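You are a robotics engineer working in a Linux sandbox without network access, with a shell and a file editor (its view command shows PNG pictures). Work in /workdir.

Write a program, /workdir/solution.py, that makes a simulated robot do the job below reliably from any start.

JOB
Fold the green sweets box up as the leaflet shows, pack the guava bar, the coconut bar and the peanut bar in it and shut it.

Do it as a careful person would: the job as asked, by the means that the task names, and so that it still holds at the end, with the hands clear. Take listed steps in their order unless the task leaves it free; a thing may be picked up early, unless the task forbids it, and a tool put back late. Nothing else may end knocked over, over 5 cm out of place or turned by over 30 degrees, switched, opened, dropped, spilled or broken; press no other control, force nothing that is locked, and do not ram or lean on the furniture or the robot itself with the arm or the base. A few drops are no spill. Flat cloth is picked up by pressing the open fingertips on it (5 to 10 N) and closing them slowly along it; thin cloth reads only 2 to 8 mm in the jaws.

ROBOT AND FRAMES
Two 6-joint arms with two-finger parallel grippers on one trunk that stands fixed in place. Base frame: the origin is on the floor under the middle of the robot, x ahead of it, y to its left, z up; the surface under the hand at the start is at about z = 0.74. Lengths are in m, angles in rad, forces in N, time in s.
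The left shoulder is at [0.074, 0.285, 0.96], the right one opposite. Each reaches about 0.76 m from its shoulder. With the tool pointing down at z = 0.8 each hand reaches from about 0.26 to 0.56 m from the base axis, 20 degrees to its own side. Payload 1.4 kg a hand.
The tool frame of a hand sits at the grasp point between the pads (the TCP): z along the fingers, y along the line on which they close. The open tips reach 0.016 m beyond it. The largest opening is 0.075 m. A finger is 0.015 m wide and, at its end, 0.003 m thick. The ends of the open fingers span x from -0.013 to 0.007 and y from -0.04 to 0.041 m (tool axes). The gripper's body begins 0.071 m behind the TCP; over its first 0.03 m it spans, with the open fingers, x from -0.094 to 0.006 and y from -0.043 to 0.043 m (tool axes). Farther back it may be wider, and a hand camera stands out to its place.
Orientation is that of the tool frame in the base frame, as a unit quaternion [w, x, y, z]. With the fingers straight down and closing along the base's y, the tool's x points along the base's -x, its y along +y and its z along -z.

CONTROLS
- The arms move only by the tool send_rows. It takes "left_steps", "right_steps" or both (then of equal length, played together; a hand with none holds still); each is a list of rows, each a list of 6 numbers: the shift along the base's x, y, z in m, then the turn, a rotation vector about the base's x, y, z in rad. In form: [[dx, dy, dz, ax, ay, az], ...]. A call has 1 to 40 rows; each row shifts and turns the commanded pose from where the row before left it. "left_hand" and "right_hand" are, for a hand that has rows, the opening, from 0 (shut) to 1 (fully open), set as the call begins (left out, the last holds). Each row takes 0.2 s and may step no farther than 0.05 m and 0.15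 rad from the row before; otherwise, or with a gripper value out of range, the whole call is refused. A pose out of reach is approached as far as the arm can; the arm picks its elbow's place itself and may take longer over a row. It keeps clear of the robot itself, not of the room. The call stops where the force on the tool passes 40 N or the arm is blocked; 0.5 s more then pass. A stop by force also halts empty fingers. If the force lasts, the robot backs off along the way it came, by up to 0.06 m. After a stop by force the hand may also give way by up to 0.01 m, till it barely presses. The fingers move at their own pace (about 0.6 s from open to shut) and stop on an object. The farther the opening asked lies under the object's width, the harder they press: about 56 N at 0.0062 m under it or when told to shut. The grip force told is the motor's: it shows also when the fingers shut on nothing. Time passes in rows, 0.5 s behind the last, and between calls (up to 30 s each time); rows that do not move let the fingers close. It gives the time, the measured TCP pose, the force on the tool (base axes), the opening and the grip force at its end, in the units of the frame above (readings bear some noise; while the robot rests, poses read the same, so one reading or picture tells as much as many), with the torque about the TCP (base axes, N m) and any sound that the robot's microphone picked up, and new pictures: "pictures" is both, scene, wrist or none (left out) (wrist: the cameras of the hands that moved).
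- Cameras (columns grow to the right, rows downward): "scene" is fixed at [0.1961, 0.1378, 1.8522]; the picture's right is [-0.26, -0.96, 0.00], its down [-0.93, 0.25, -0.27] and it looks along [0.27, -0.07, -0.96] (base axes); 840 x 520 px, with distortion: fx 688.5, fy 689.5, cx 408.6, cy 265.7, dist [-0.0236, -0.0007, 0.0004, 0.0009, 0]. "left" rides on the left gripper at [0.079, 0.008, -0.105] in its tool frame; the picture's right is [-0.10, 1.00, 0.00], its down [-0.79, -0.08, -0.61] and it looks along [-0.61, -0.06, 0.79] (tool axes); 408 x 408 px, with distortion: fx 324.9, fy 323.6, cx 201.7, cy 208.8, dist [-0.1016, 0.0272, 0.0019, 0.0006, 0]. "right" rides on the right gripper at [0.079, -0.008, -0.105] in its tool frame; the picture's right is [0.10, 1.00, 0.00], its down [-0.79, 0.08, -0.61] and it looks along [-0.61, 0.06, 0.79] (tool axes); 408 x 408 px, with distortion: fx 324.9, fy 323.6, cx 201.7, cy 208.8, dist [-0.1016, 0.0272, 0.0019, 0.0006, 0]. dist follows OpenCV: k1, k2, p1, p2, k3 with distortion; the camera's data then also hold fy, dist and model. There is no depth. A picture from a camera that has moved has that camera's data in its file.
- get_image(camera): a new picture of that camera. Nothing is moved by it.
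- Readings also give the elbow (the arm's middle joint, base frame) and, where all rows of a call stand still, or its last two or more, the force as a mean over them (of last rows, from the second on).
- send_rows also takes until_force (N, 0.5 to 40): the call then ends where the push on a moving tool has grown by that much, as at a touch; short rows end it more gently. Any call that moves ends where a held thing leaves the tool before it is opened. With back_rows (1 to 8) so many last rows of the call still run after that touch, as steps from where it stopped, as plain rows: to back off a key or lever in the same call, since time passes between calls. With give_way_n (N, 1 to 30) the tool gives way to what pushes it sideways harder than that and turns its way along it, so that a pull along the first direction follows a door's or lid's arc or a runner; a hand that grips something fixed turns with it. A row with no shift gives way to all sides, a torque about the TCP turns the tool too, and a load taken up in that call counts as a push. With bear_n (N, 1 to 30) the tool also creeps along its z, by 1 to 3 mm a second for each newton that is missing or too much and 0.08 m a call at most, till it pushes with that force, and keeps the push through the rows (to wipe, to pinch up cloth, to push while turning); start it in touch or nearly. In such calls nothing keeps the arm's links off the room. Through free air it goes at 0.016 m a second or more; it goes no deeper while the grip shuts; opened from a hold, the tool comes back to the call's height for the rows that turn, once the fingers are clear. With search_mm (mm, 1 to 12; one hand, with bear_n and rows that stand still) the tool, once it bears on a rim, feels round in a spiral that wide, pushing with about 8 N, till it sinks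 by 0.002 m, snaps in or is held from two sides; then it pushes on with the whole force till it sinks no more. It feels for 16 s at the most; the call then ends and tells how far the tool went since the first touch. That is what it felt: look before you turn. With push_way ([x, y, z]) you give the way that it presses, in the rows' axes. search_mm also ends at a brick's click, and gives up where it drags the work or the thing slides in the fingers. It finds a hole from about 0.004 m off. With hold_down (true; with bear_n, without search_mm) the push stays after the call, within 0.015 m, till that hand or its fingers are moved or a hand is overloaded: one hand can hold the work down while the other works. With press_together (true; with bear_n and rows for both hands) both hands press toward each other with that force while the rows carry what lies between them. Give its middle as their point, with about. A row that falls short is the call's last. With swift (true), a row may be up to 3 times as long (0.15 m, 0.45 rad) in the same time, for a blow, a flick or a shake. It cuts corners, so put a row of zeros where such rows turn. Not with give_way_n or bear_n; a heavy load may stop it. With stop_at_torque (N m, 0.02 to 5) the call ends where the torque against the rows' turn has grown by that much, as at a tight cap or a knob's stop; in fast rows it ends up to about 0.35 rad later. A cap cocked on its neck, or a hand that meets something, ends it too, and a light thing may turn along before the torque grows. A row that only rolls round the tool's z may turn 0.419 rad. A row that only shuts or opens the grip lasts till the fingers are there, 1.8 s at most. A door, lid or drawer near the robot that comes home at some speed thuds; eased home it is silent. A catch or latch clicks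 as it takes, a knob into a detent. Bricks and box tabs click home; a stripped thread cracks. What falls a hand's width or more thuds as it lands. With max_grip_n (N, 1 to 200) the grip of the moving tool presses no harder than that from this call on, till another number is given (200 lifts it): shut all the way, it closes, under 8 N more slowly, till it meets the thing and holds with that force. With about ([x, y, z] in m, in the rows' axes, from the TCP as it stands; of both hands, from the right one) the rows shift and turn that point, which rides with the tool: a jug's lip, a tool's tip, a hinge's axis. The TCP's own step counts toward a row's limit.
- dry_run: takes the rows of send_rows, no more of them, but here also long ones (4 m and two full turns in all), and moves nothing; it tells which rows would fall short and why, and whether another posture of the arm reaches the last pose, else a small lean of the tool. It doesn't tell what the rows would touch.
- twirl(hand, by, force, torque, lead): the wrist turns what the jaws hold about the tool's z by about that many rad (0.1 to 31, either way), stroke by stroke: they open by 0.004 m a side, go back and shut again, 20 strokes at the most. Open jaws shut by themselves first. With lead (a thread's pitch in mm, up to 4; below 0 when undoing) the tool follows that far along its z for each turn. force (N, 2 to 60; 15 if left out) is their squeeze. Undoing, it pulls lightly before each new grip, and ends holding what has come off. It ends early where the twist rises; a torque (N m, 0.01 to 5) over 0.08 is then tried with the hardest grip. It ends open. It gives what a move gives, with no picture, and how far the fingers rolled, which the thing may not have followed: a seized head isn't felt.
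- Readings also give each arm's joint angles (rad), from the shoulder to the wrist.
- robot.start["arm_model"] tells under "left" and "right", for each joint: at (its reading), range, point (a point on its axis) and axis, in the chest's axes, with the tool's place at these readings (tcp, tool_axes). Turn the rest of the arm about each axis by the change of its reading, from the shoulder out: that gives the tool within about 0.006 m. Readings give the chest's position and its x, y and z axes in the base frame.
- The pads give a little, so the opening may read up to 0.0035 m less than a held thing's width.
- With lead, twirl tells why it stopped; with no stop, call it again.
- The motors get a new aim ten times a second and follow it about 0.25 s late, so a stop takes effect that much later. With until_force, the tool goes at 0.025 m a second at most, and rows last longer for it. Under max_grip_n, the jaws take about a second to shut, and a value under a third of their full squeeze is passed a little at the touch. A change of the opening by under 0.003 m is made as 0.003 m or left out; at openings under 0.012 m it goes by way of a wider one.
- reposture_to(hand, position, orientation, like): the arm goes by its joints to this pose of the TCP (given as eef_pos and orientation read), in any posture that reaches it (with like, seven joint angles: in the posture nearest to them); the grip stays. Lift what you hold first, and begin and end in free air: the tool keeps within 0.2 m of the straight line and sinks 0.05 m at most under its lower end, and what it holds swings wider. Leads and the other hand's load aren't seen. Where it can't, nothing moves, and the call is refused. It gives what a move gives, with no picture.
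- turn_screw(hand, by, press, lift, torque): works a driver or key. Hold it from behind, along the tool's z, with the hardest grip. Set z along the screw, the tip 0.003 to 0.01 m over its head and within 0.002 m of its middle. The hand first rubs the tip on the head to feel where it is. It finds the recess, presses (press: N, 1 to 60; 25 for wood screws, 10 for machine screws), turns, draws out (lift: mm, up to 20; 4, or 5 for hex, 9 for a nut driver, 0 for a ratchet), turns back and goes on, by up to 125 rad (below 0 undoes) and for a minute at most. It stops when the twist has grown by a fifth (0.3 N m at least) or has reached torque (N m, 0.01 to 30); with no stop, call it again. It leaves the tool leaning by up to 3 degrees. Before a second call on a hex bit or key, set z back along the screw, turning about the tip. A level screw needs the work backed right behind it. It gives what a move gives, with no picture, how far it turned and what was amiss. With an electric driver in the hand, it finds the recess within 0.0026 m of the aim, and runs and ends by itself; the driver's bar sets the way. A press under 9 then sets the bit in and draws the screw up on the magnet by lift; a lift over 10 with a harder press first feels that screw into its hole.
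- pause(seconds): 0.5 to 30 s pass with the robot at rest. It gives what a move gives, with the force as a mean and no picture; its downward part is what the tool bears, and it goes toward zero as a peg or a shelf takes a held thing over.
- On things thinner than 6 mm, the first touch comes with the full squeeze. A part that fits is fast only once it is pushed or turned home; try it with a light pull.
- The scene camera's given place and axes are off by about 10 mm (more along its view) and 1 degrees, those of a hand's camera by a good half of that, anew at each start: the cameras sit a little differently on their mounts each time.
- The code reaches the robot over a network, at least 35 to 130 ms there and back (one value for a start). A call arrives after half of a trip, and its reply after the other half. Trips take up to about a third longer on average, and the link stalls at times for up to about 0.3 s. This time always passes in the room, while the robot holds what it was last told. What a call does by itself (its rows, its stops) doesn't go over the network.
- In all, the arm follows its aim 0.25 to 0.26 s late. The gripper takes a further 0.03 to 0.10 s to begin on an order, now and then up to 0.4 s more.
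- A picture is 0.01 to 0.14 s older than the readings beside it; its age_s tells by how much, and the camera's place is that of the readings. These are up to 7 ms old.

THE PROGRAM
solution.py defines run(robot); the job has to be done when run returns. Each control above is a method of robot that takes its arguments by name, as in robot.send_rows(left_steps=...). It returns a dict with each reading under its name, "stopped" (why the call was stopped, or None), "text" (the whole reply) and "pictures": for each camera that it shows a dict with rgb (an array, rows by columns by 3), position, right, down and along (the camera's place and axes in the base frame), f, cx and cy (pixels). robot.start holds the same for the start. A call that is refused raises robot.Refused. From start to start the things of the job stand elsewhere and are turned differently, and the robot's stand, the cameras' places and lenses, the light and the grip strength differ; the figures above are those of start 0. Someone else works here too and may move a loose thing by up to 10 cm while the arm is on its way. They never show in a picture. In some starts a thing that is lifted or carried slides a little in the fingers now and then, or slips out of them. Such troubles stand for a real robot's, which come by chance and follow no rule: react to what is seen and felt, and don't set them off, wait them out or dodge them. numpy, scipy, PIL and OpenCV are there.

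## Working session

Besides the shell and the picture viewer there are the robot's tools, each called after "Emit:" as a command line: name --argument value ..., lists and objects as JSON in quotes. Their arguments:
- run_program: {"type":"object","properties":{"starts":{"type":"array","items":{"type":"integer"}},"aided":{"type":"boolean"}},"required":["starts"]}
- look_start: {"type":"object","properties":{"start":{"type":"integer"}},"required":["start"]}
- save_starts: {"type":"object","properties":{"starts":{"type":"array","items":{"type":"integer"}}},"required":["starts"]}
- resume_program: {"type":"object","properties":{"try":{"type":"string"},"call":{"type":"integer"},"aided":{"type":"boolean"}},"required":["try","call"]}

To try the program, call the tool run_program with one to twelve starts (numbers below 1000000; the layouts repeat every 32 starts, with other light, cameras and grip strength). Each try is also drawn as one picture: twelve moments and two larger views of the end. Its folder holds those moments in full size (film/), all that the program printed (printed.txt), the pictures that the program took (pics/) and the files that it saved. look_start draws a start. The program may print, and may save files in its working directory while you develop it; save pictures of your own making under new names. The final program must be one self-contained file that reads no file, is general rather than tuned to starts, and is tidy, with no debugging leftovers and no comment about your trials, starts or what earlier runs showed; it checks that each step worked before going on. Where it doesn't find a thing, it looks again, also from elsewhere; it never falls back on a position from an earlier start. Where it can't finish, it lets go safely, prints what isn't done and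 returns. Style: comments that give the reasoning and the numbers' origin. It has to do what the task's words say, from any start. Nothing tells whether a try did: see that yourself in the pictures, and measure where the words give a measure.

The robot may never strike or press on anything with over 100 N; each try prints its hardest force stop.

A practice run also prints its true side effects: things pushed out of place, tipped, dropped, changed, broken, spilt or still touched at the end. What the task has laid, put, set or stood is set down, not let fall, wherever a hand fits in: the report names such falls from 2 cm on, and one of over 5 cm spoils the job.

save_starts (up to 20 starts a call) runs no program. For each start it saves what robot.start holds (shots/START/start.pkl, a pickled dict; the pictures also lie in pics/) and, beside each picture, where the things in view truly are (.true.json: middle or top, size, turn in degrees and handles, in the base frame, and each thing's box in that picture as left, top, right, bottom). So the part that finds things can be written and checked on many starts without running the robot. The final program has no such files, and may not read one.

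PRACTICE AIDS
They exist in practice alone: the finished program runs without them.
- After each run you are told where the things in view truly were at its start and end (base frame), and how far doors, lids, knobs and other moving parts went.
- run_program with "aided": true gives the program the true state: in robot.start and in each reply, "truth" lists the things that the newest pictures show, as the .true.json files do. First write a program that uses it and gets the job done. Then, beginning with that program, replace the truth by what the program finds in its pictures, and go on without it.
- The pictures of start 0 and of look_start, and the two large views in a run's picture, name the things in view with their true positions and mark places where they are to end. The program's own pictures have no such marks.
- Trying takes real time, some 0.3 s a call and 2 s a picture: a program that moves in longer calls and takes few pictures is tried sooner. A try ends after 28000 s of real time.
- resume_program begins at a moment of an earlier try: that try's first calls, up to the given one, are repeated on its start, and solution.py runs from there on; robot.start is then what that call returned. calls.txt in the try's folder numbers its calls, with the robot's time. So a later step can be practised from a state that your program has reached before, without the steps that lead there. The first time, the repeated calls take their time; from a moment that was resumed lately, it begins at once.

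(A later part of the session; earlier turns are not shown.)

View /workdir/v/leaf.png

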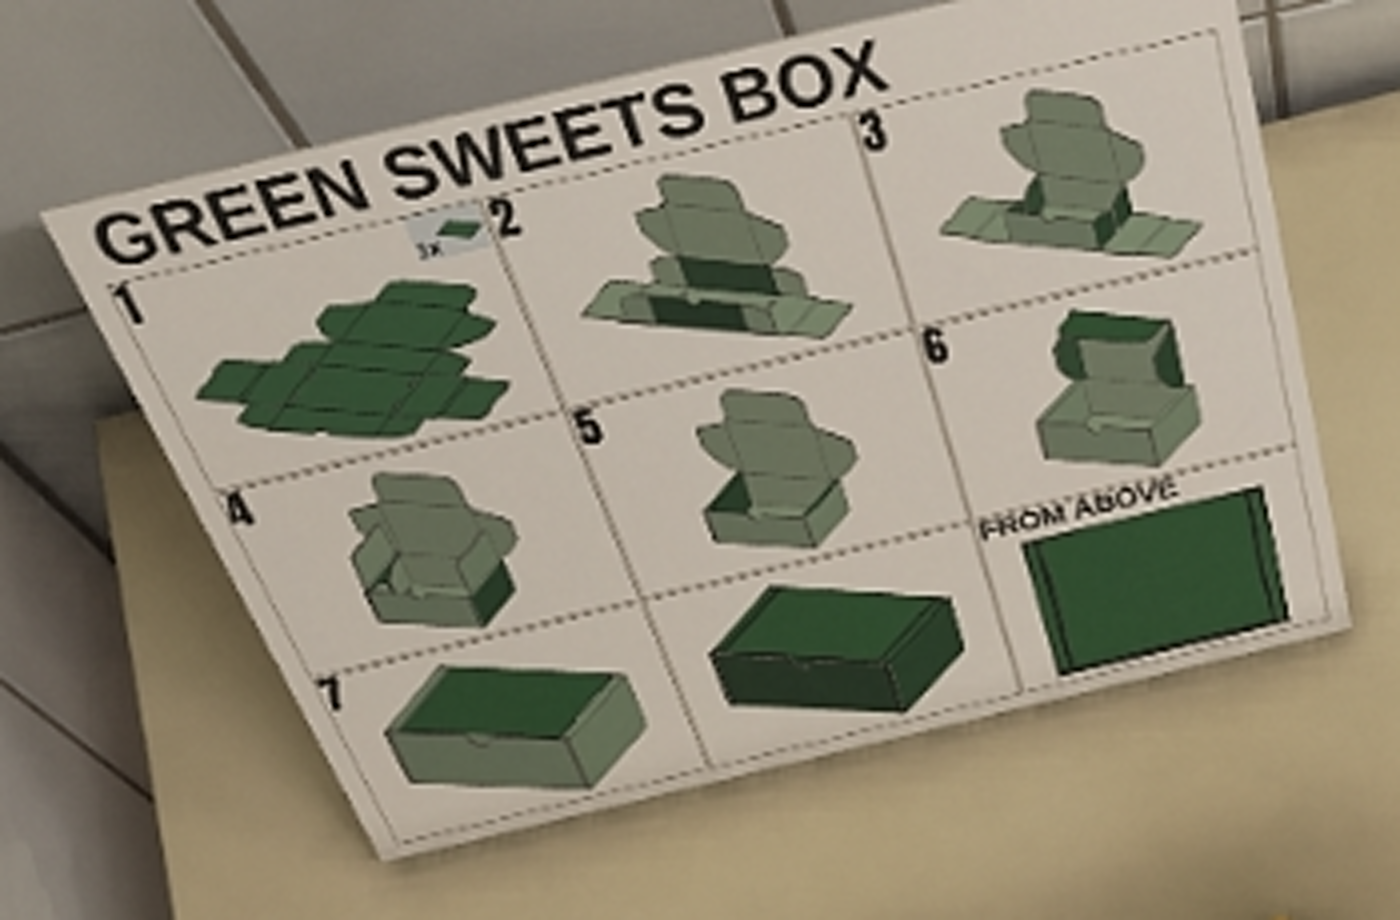

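View /workdir/v/m0.png

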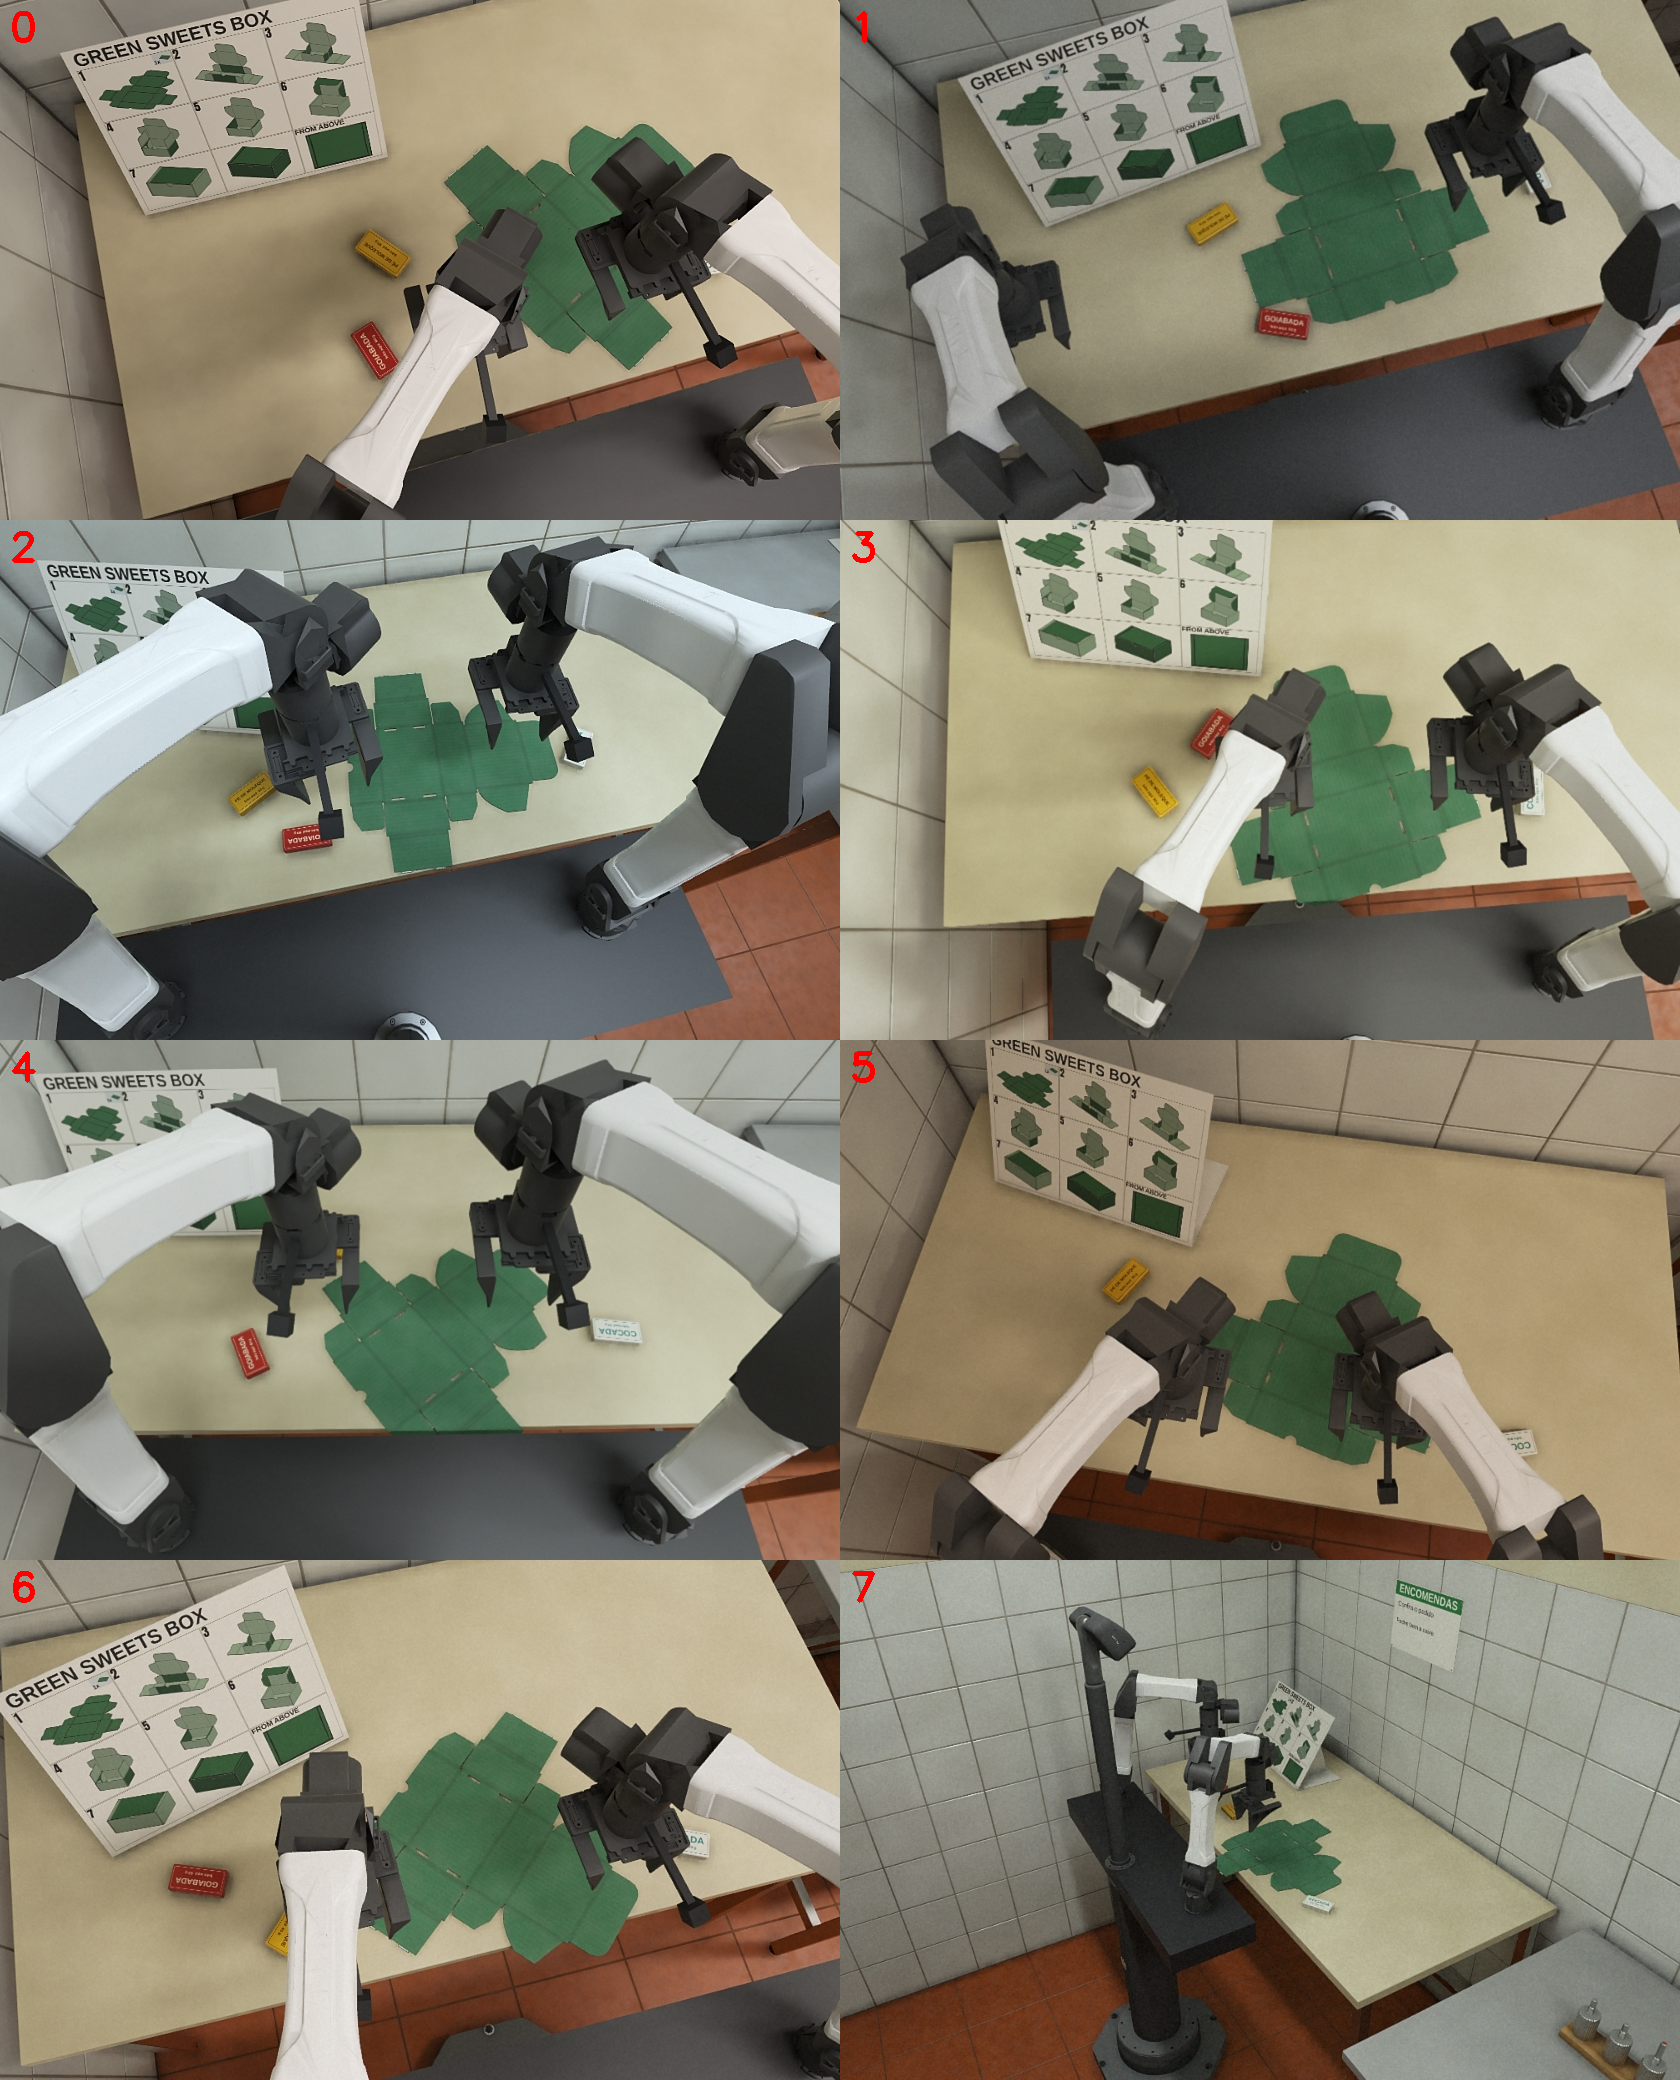

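View /workdir/v/m1.png

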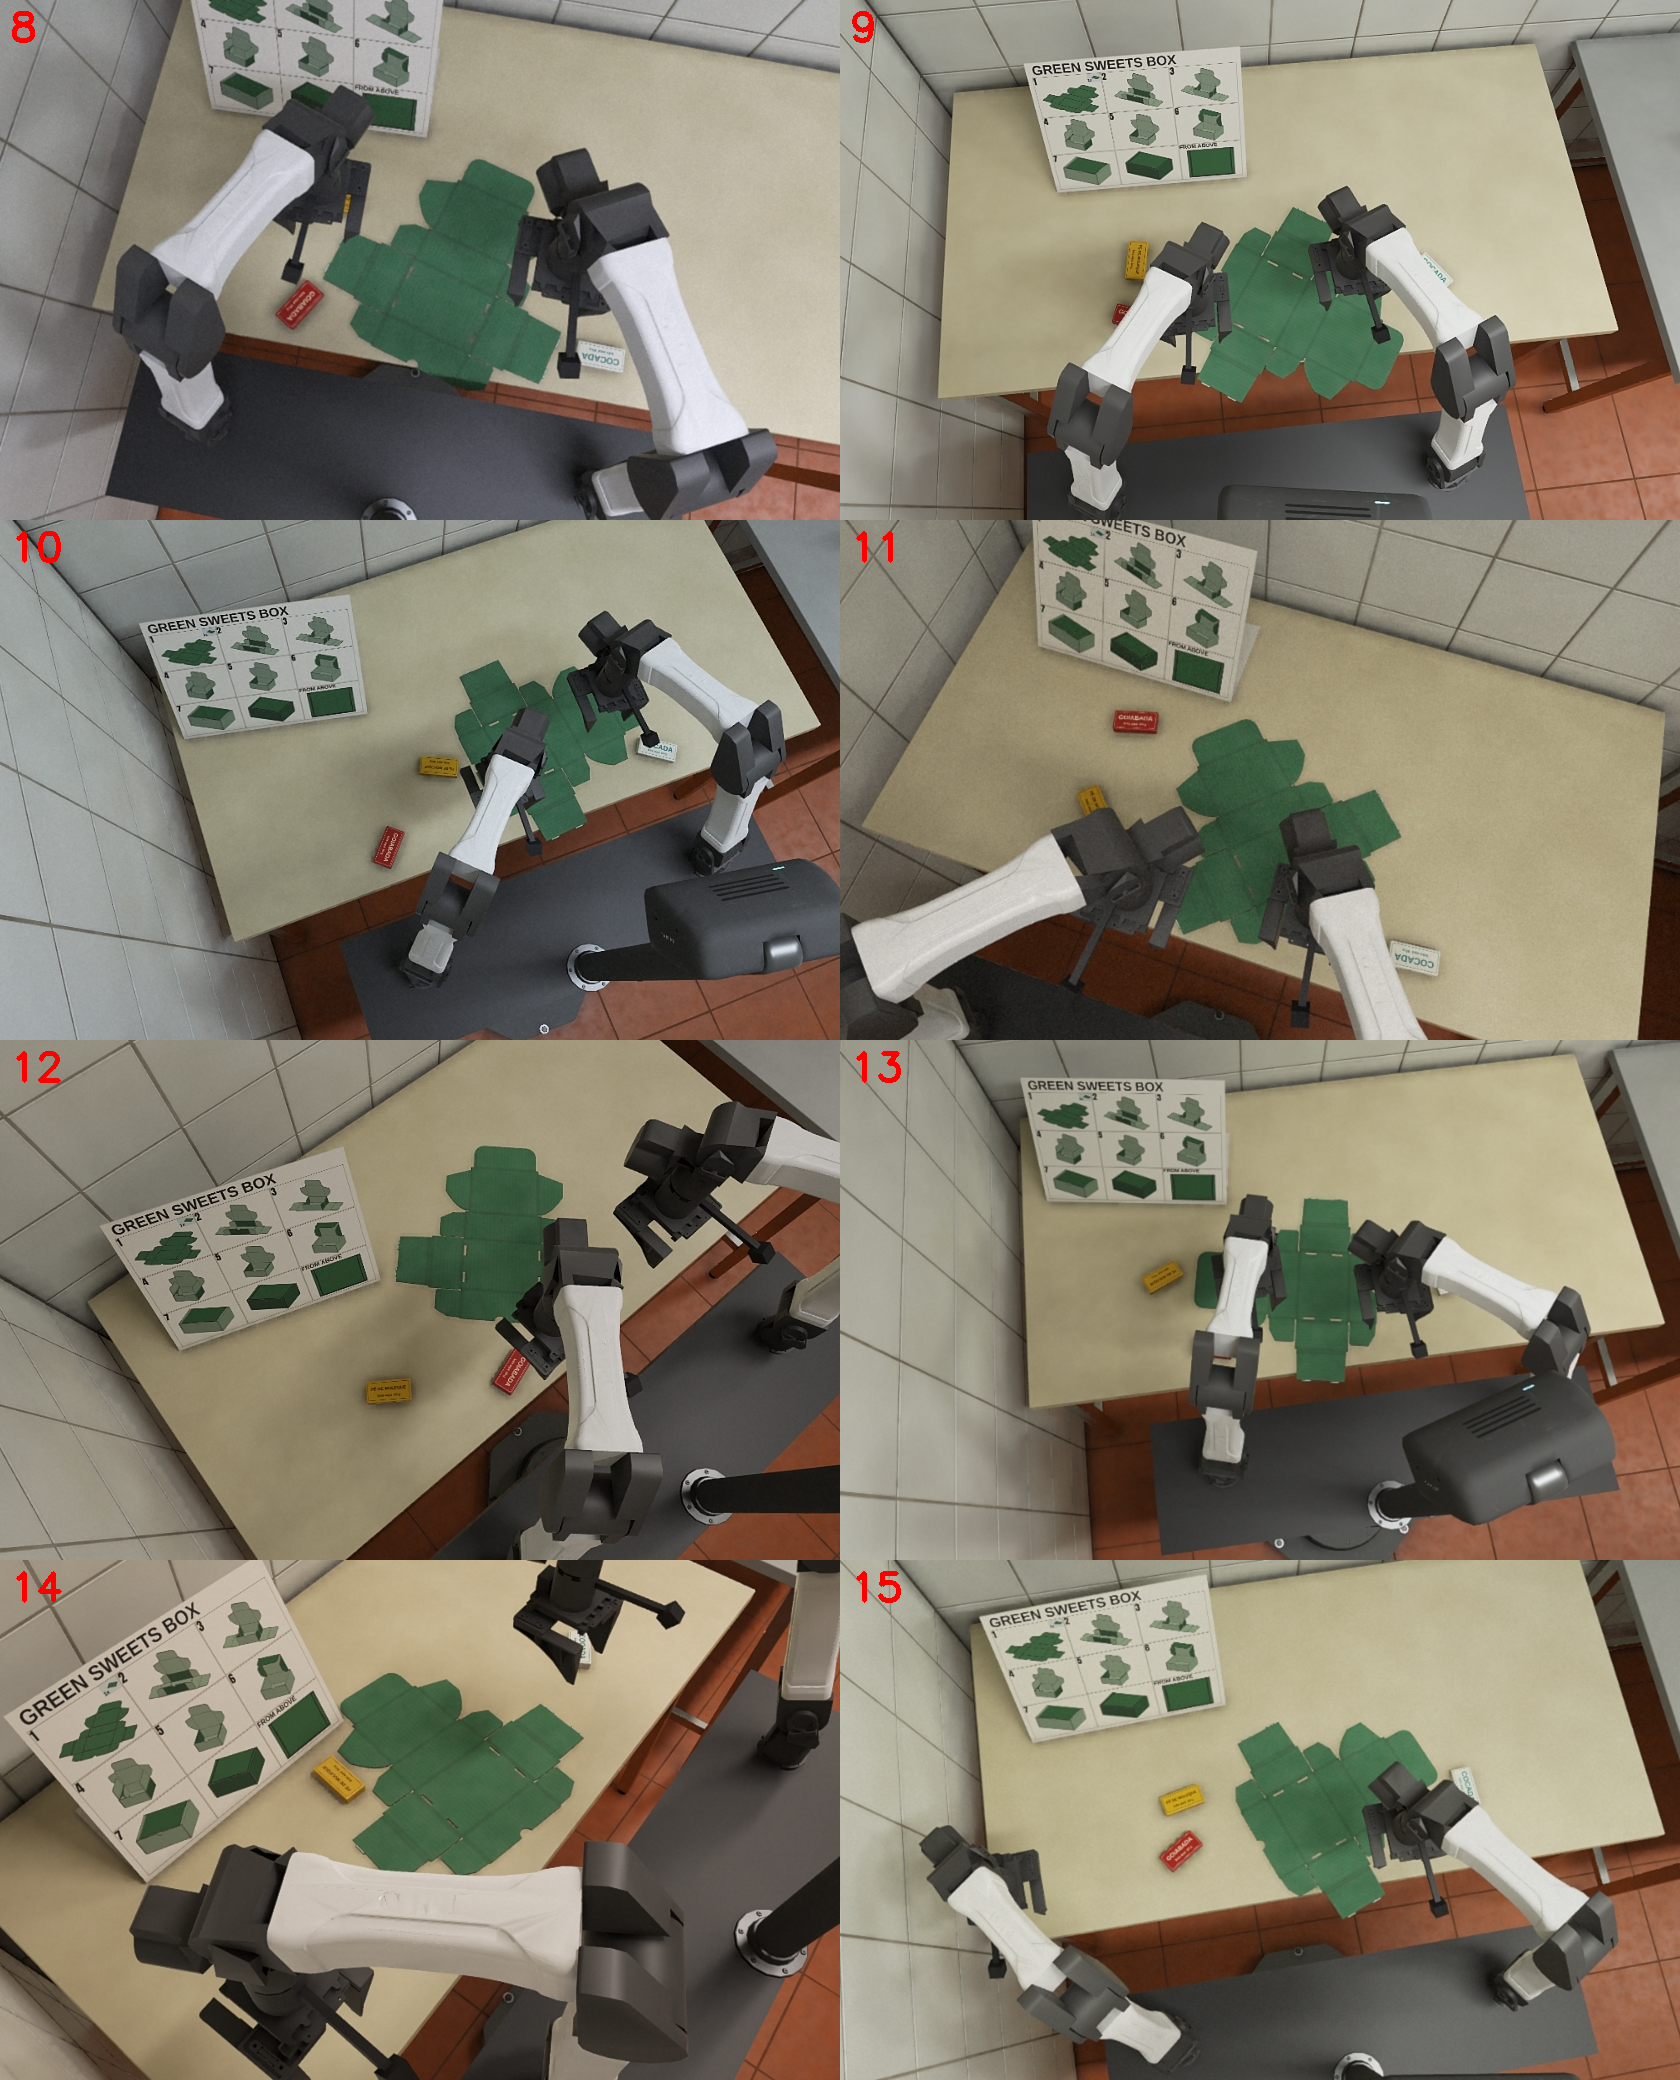

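```bash
cd /workdir; python3 -c "
import json,pickle,glob,numpy as np
for s in range(32):
    T={}
    for c in ['scene','left','right']:
        for t in json.load(open(f'shots/{s}/pics/000_{c}.true.json'))['things']: T[t['name']]=t
    st=pickle.load(open(f'shots/{s}/start.pkl','rb'))
    b=T.get('green sweets box')
    p=st['pictures']['scene']
    def f(n):
        t=T.get(n); return (t['centre'][:2],t['yaw']) if t else None
    print(s,b['centre'],b['size'],b['yaw'],'G',f('guava bar'),'P',f('peanut bar'),'C',f('coconut bar'),'cam',p['position'].round(2),round(p['f']),p['rgb'].shape[:2], st['chest position'])
names=set()
for s in range(32):
    for c in ['scene','left','right']:
        for t in json.load(open(f'shots/{s}/pics/000_{c}.true.json'))['things']: names.add(t['name'])
print(names)
"
```

```text
0 [0.427, -0.183, 0.741] [0.166, 0.113, 0.003] -154.0 G ([0.351, 0.144], 18.0) P ([0.501, 0.091], 39.0) C ([0.343, -0.395], 85.0) cam [0.2  0.14 1.85] 688 (520, 840) [-0.0001, -0.0001, 0.96]
1 [0.397, -0.125, 0.741] [0.166, 0.113, 0.003] -85.0 G ([0.289, 0.051], -112.0) P ([0.494, 0.129], 110.0) C ([0.457, -0.449], -177.0) cam [0.1  0.12 1.78] 624 (520, 840) [0.0, -0.0001, 0.9602]
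2 [0.416, -0.102, 0.741] [0.166, 0.113, 0.003] 175.0 G ([0.298, 0.108], 88.0) P ([0.405, 0.198], -57.0) C ([0.376, -0.434], -35.0) cam [ 0.02 -0.01  1.47] 431 (520, 840) [0.0001, -0.0001, 0.96]
3 [0.322, -0.055, 0.741] [0.166, 0.113, 0.003] -79.0 G ([0.497, 0.176], -38.0) P ([0.4, 0.282], -146.0) C ([0.351, -0.364], -8.0) cam [0.16 0.14 1.84] 648 (520, 840) [-0.0, -0.0, 0.9599]
4 [0.328, -0.016, 0.741] [0.166, 0.113, 0.003] -141.0 G ([0.332, 0.271], 27.0) P ([0.575, 0.133], 167.0) C ([0.363, -0.376], 83.0) cam [ 0.02 -0.    1.47] 450 (520, 840) [0.0002, -0.0001, 0.9601]
5 [0.46, -0.021, 0.741] [0.166, 0.113, 0.003] -104.0 G ([0.353, 0.367], 133.0) P ([0.587, 0.345], -29.0) C ([0.392, -0.351], 106.0) cam [0.11 0.03 1.9 ] 688 (520, 840) [-0.0, 0.0002, 0.9598]
6 [0.502, 0.04, 0.741] [0.166, 0.113, 0.003] 132.0 G ([0.508, 0.461], 69.0) P ([0.405, 0.334], 137.0) C ([0.392, -0.285], -115.0) cam [0.15 0.23 1.78] 688 (520, 840) [-0.0001, 0.0, 0.96]
7 [0.462, -0.012, 0.741] [0.166, 0.113, 0.003] -175.0 G ([0.472, 0.413], 133.0) P ([0.445, 0.235], 89.0) C ([0.419, -0.348], -59.0) cam [-0.5  -1.62  2.04] 688 (520, 840) [-0.0001, 0.0001, 0.96]
8 [0.317, -0.024, 0.741] [0.166, 0.113, 0.003] -106.0 G ([0.271, 0.224], 150.0) P ([0.473, 0.197], -86.0) C ([0.276, -0.314], 89.0) cam [0.14 0.01 1.84] 600 (520, 840) [0.0002, -0.0001, 0.9599]
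9 [0.437, -0.033, 0.741] [0.166, 0.113, 0.003] 146.0 G ([0.425, 0.246], -108.0) P ([0.55, 0.235], 171.0) C ([0.46, -0.382], -145.0) cam [0.03 0.05 2.12] 688 (520, 840) [0.0001, 0.0, 0.96]
10 [0.439, -0.082, 0.741] [0.166, 0.113, 0.003] -175.0 G ([0.326, 0.276], 139.0) P ([0.458, 0.11], 64.0) C ([0.326, -0.363], -125.0) cam [0.03 0.33 2.22] 688 (520, 840) [-0.0, -0.0001, 0.9599]
11 [0.488, -0.058, 0.741] [0.166, 0.113, 0.003] -48.0 G ([0.657, 0.295], -75.0) P ([0.467, 0.297], -136.0) C ([0.389, -0.316], 95.0) cam [ 0.19 -0.07  1.82] 621 (520, 840) [-0.0002, -0.0, 0.9599]
12 [0.492, -0.058, 0.741] [0.166, 0.113, 0.003] -134.0 G ([0.314, 0.075], 107.0) P ([0.434, 0.284], -124.0) C ([0.399, -0.419], 130.0) cam [0.23 0.39 1.86] 588 (520, 840) [0.0001, -0.0001, 0.9601]
13 [0.436, 0.035, 0.741] [0.166, 0.113, 0.003] -11.0 G ([0.327, 0.295], 75.0) P ([0.503, 0.389], 114.0) C ([0.404, -0.253], -81.0) cam [-0.04  0.27  2.18] 688 (520, 840) [0.0, -0.0, 0.9601]
14 [0.419, -0.032, 0.741] [0.166, 0.113, 0.003] -101.0 G None P ([0.597, 0.099], -7.0) C ([0.444, -0.407], 122.0) cam [0.13 0.52 1.63] 649 (520, 840) [-0.0, 0.0001, 0.9598]
15 [0.458, -0.019, 0.741] [0.166, 0.113, 0.003] -160.0 G ([0.429, 0.255], -56.0) P ([0.536, 0.236], -78.0) C ([0.465, -0.351], -177.0) cam [0.15 0.17 2.15] 688 (520, 840) [0.0002, -0.0001, 0.96]
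16 [0.439, 0.009, 0.741] [0.166, 0.113, 0.003] 156.0 G ([0.391, 0.406], 40.0) P ([0.416, 0.276], -117.0) C ([0.436, -0.365], 33.0) cam [0.04 0.18 2.13] 688 (520, 840) [-0.0, 0.0001, 0.9602]
17 [0.395, -0.019, 0.741] [0.166, 0.113, 0.003] -77.0 G ([0.415, 0.344], -132.0) P ([0.527, 0.275], -89.0) C ([0.385, -0.31], 76.0) cam [0.14 0.21 1.79] 688 (520, 840) [0.0, -0.0001, 0.96]
18 [0.484, 0.058, 0.741] [0.166, 0.113, 0.003] -156.0 G ([0.495, 0.383], -170.0) P ([0.459, 0.253], -132.0) C ([0.433, -0.299], -72.0) cam [ 0.03 -0.01  1.48] 395 (520, 840) [-0.0, 0.0001, 0.9599]
19 [0.377, 0.029, 0.741] [0.166, 0.113, 0.003] -168.0 G ([0.243, 0.183], 176.0) P ([0.383, 0.284], 40.0) C ([0.35, -0.376], 84.0) cam [0.05 0.16 1.85] 594 (520, 840) [0.0001, 0.0001, 0.9599]
20 [0.443, -0.073, 0.741] [0.166, 0.113, 0.003] -145.0 G ([0.396, 0.278], 142.0) P ([0.647, 0.157], -88.0) C ([0.444, -0.359], 152.0) cam [ 0.07 -0.08  1.81] 673 (520, 840) [0.0, -0.0, 0.9601]
21 [0.401, -0.271, 0.741] [0.166, 0.113, 0.003] -36.0 G ([0.295, 0.026], -142.0) P ([0.39, 0.193], -109.0) C ([0.431, -0.466], 173.0) cam [ 0.03 -0.07  1.84] 688 (520, 840) [0.0001, 0.0, 0.9599]
22 [0.448, 0.076, 0.741] [0.166, 0.113, 0.003] 170.0 G ([0.451, 0.253], -19.0) P ([0.46, 0.421], 161.0) C ([0.563, -0.205], 164.0) cam [0.   0.32 2.09] 688 (520, 840) [-0.0001, 0.0001, 0.96]
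23 [0.42, 0.0, 0.741] [0.166, 0.113, 0.003] -149.0 G ([0.359, 0.366], 167.0) P ([0.359, 0.221], 78.0) C ([0.366, -0.32], 66.0) cam [-0.39 -0.38  1.26] 683 (520, 840) [-0.0, -0.0001, 0.96]
24 [0.451, -0.041, 0.741] [0.166, 0.113, 0.003] -147.0 G ([0.328, 0.247], 72.0) P ([0.524, 0.349], 8.0) C ([0.287, -0.346], 122.0) cam [-0.22 -0.94  2.16] 688 (520, 840) [-0.0001, -0.0, 0.9601]
25 [0.466, -0.078, 0.741] [0.166, 0.113, 0.003] 154.0 G ([0.493, 0.378], -41.0) P ([0.471, 0.245], 170.0) C ([0.6, -0.365], -114.0) cam [ 0.34 -0.27  1.8 ] 452 (520, 840) [-0.0001, 0.0, 0.9601]
26 [0.419, -0.05, 0.741] [0.166, 0.113, 0.003] -79.0 G ([0.477, 0.248], 17.0) P ([0.613, 0.249], -141.0) C ([0.468, -0.431], -12.0) cam [-0.81 -0.98  1.64] 688 (520, 840) [-0.0001, -0.0001, 0.9599]
27 [0.48, -0.034, 0.741] [0.166, 0.113, 0.003] 164.0 G ([0.42, 0.273], 74.0) P ([0.594, 0.249], 51.0) C ([0.414, -0.363], -17.0) cam [ 0.24 -0.13  1.82] 482 (520, 840) [-0.0002, -0.0001, 0.9601]
28 [0.482, -0.079, 0.741] [0.166, 0.113, 0.003] -162.0 G ([0.374, 0.338], 146.0) P ([0.398, 0.141], 73.0) C ([0.477, -0.406], 12.0) cam [ 0.03 -0.01  1.48] 386 (520, 840) [-0.0001, 0.0002, 0.96]
29 [0.297, -0.135, 0.741] [0.166, 0.113, 0.003] -105.0 G ([0.426, 0.093], -13.0) P None C ([0.266, -0.376], 171.0) cam [-0.01 -1.08  2.15] 688 (520, 840) [0.0001, -0.0003, 0.9598]
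30 [0.432, 0.004, 0.741] [0.166, 0.113, 0.003] -106.0 G ([0.456, 0.324], 105.0) P ([0.607, 0.174], -13.0) C ([0.39, -0.431], -174.0) cam [ 0.1  -0.03  1.83] 629 (520, 840) [-0.0, 0.0, 0.9601]
31 [0.396, -0.047, 0.741] [0.166, 0.113, 0.003] -100.0 G ([0.304, 0.312], -119.0) P ([0.454, 0.212], -44.0) C ([0.344, -0.374], -72.0) cam [-0.06 -0.24  2.09] 688 (520, 840) [0.0001, 0.0, 0.96]
{'green sweets box lid', 'green sweets box inside', 'green sweets box left outer wall', 'green sweets box tuck flap', 'green sweets box left inner wall', 'coconut bar', 'green sweets box right outer wall', 'green sweets box right back ear', 'peanut bar', 'green sweets box back wall', 'green sweets box right lid wing', 'green sweets box left wall top', 'green sweets box right front ear', 'green sweets box left lid wing', 'green sweets box left back ear', 'green sweets box right inner wall', 'green sweets box right wall top', 'guava bar', 'green sweets box', 'green sweets box left front ear', 'green sweets box front wall'}
```

```bash
cd /workdir; cat > geo0.py <<'E'
import json,pickle,numpy as np,collections
acc=collections.defaultdict(list)
for s in range(32):
    T={}
    for c in ['scene','left','right']:
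        for t in json.load(open(f'shots/{s}/pics/000_{c}.true.json'))['things']: T[t['name']]=t
    b=T['green sweets box']; c=np.array(b['centre'])
    fw=T.get('green sweets box front wall'); bw=T.get('green sweets box back wall'); lid=T.get('green sweets box lid')
    y=np.radians(b['yaw'])
    R=np.array([[np.cos(y),-np.sin(y),0],[np.sin(y),np.cos(y),0],[0,0,1]])
    for n,t in T.items():
        if 'pivot' in t:
            acc[n].append(np.r_[R.T@(np.array(t['centre'])-c),R.T@(np.array(t['pivot'])-c),R.T@np.array(t['axis']),R.T@(np.array(t['handles'][0])-c) if 'handles' in t else [0,0,0],t['now']*1e-3,t['shut_open'][0]*1e-3])
        if 'top' in t: acc[n].append(np.r_[R.T@(np.array(t['top'])-c),t['size']])
np.set_printoptions(suppress=True,precision=1,linewidth=200)
for n in sorted(acc): print(n[17:].ljust(20),len(acc[n]),np.median(acc[n],0)*1000)
E
python3 geo0.py
```

```text
back wall            30 [ -0.2  88.3   0.    0.   56.6   0.  999.6   2.1   0.    0.    0.    0.    0.   90. ]
front wall           23 [   0.1  -87.6    0.     0.1  -56.6    0.  -998.6   -2.5    0.     0.     0.     0.     0.    90. ]
inside               32 [ -0.1   4.1   2.  122.   86. ]
left back ear        19 [-105.1   86.6    0.   -79.9   88.4    0.     0.1 1000.2    0.  -124.4   82.7    0.     0.    90. ]
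left front ear       21 [-104.9  -86.8    0.   -79.8  -88.6    0.    -2.5  998.2    0.  -124.1  -82.8    0.     0.    90. ]
left inner wall      10 [-184.     0.3    0.  -153.     0.1    0.    -1.1  998.2    0.  -207.1   -0.2    0.     0.    90. ]
left lid wing        12 [ -95.6  174.8    0.   -72.3  172.6    0.    -0.2 1000.7    0.  -118.   186.1    0.     0.    90. ]
left outer wall      19 [-115.    -0.1    0.   -83.2   -0.3    0.    -2.5  998.2    0.     0.     0.     0.     0.    90. ]
left wall top        12 [-149.8   -0.2    0.  -146.3    0.     0.    -1.1  998.2    0.     0.     0.     0.     0.    90. ]
lid                  21 [  -0.2  174.5    0.    -0.3  119.4    0.  1000.2    2.5    0.     0.     0.     0.     0.    90. ]
right back ear       28 [ 105.    86.7    0.    79.6   88.8    0.     2.1 -999.3    0.   124.4   82.8    0.     0.    90. ]
right front ear      29 [ 105.2  -86.5    0.    79.8  -88.5    0.     2.5 -999.3    0.   124.4  -82.5    0.     0.    90. ]
right inner wall     30 [ 184.     0.2    0.   152.9    0.2    0.     2.5 -999.3    0.   207.4    0.1    0.     0.    90. ]
right lid wing       24 [   95.    174.8     0.     71.9   172.8     0.      1.9 -1000.      0.    117.8   186.4     0.      0.     90. ]
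right outer wall     31 [ 114.9    0.1    0.    83.3   -0.1    0.     2.5 -999.3    0.     0.     0.     0.     0.    90. ]
right wall top       31 [ 149.7    0.1    0.   146.3    0.     0.     2.5 -999.3    0.     0.     0.     0.     0.    90. ]
tuck flap            14 [   0.   257.1    0.    -0.2  229.1    0.  1000.7    0.2    0.    -0.3  277.1    0.     0.    90. ]
```

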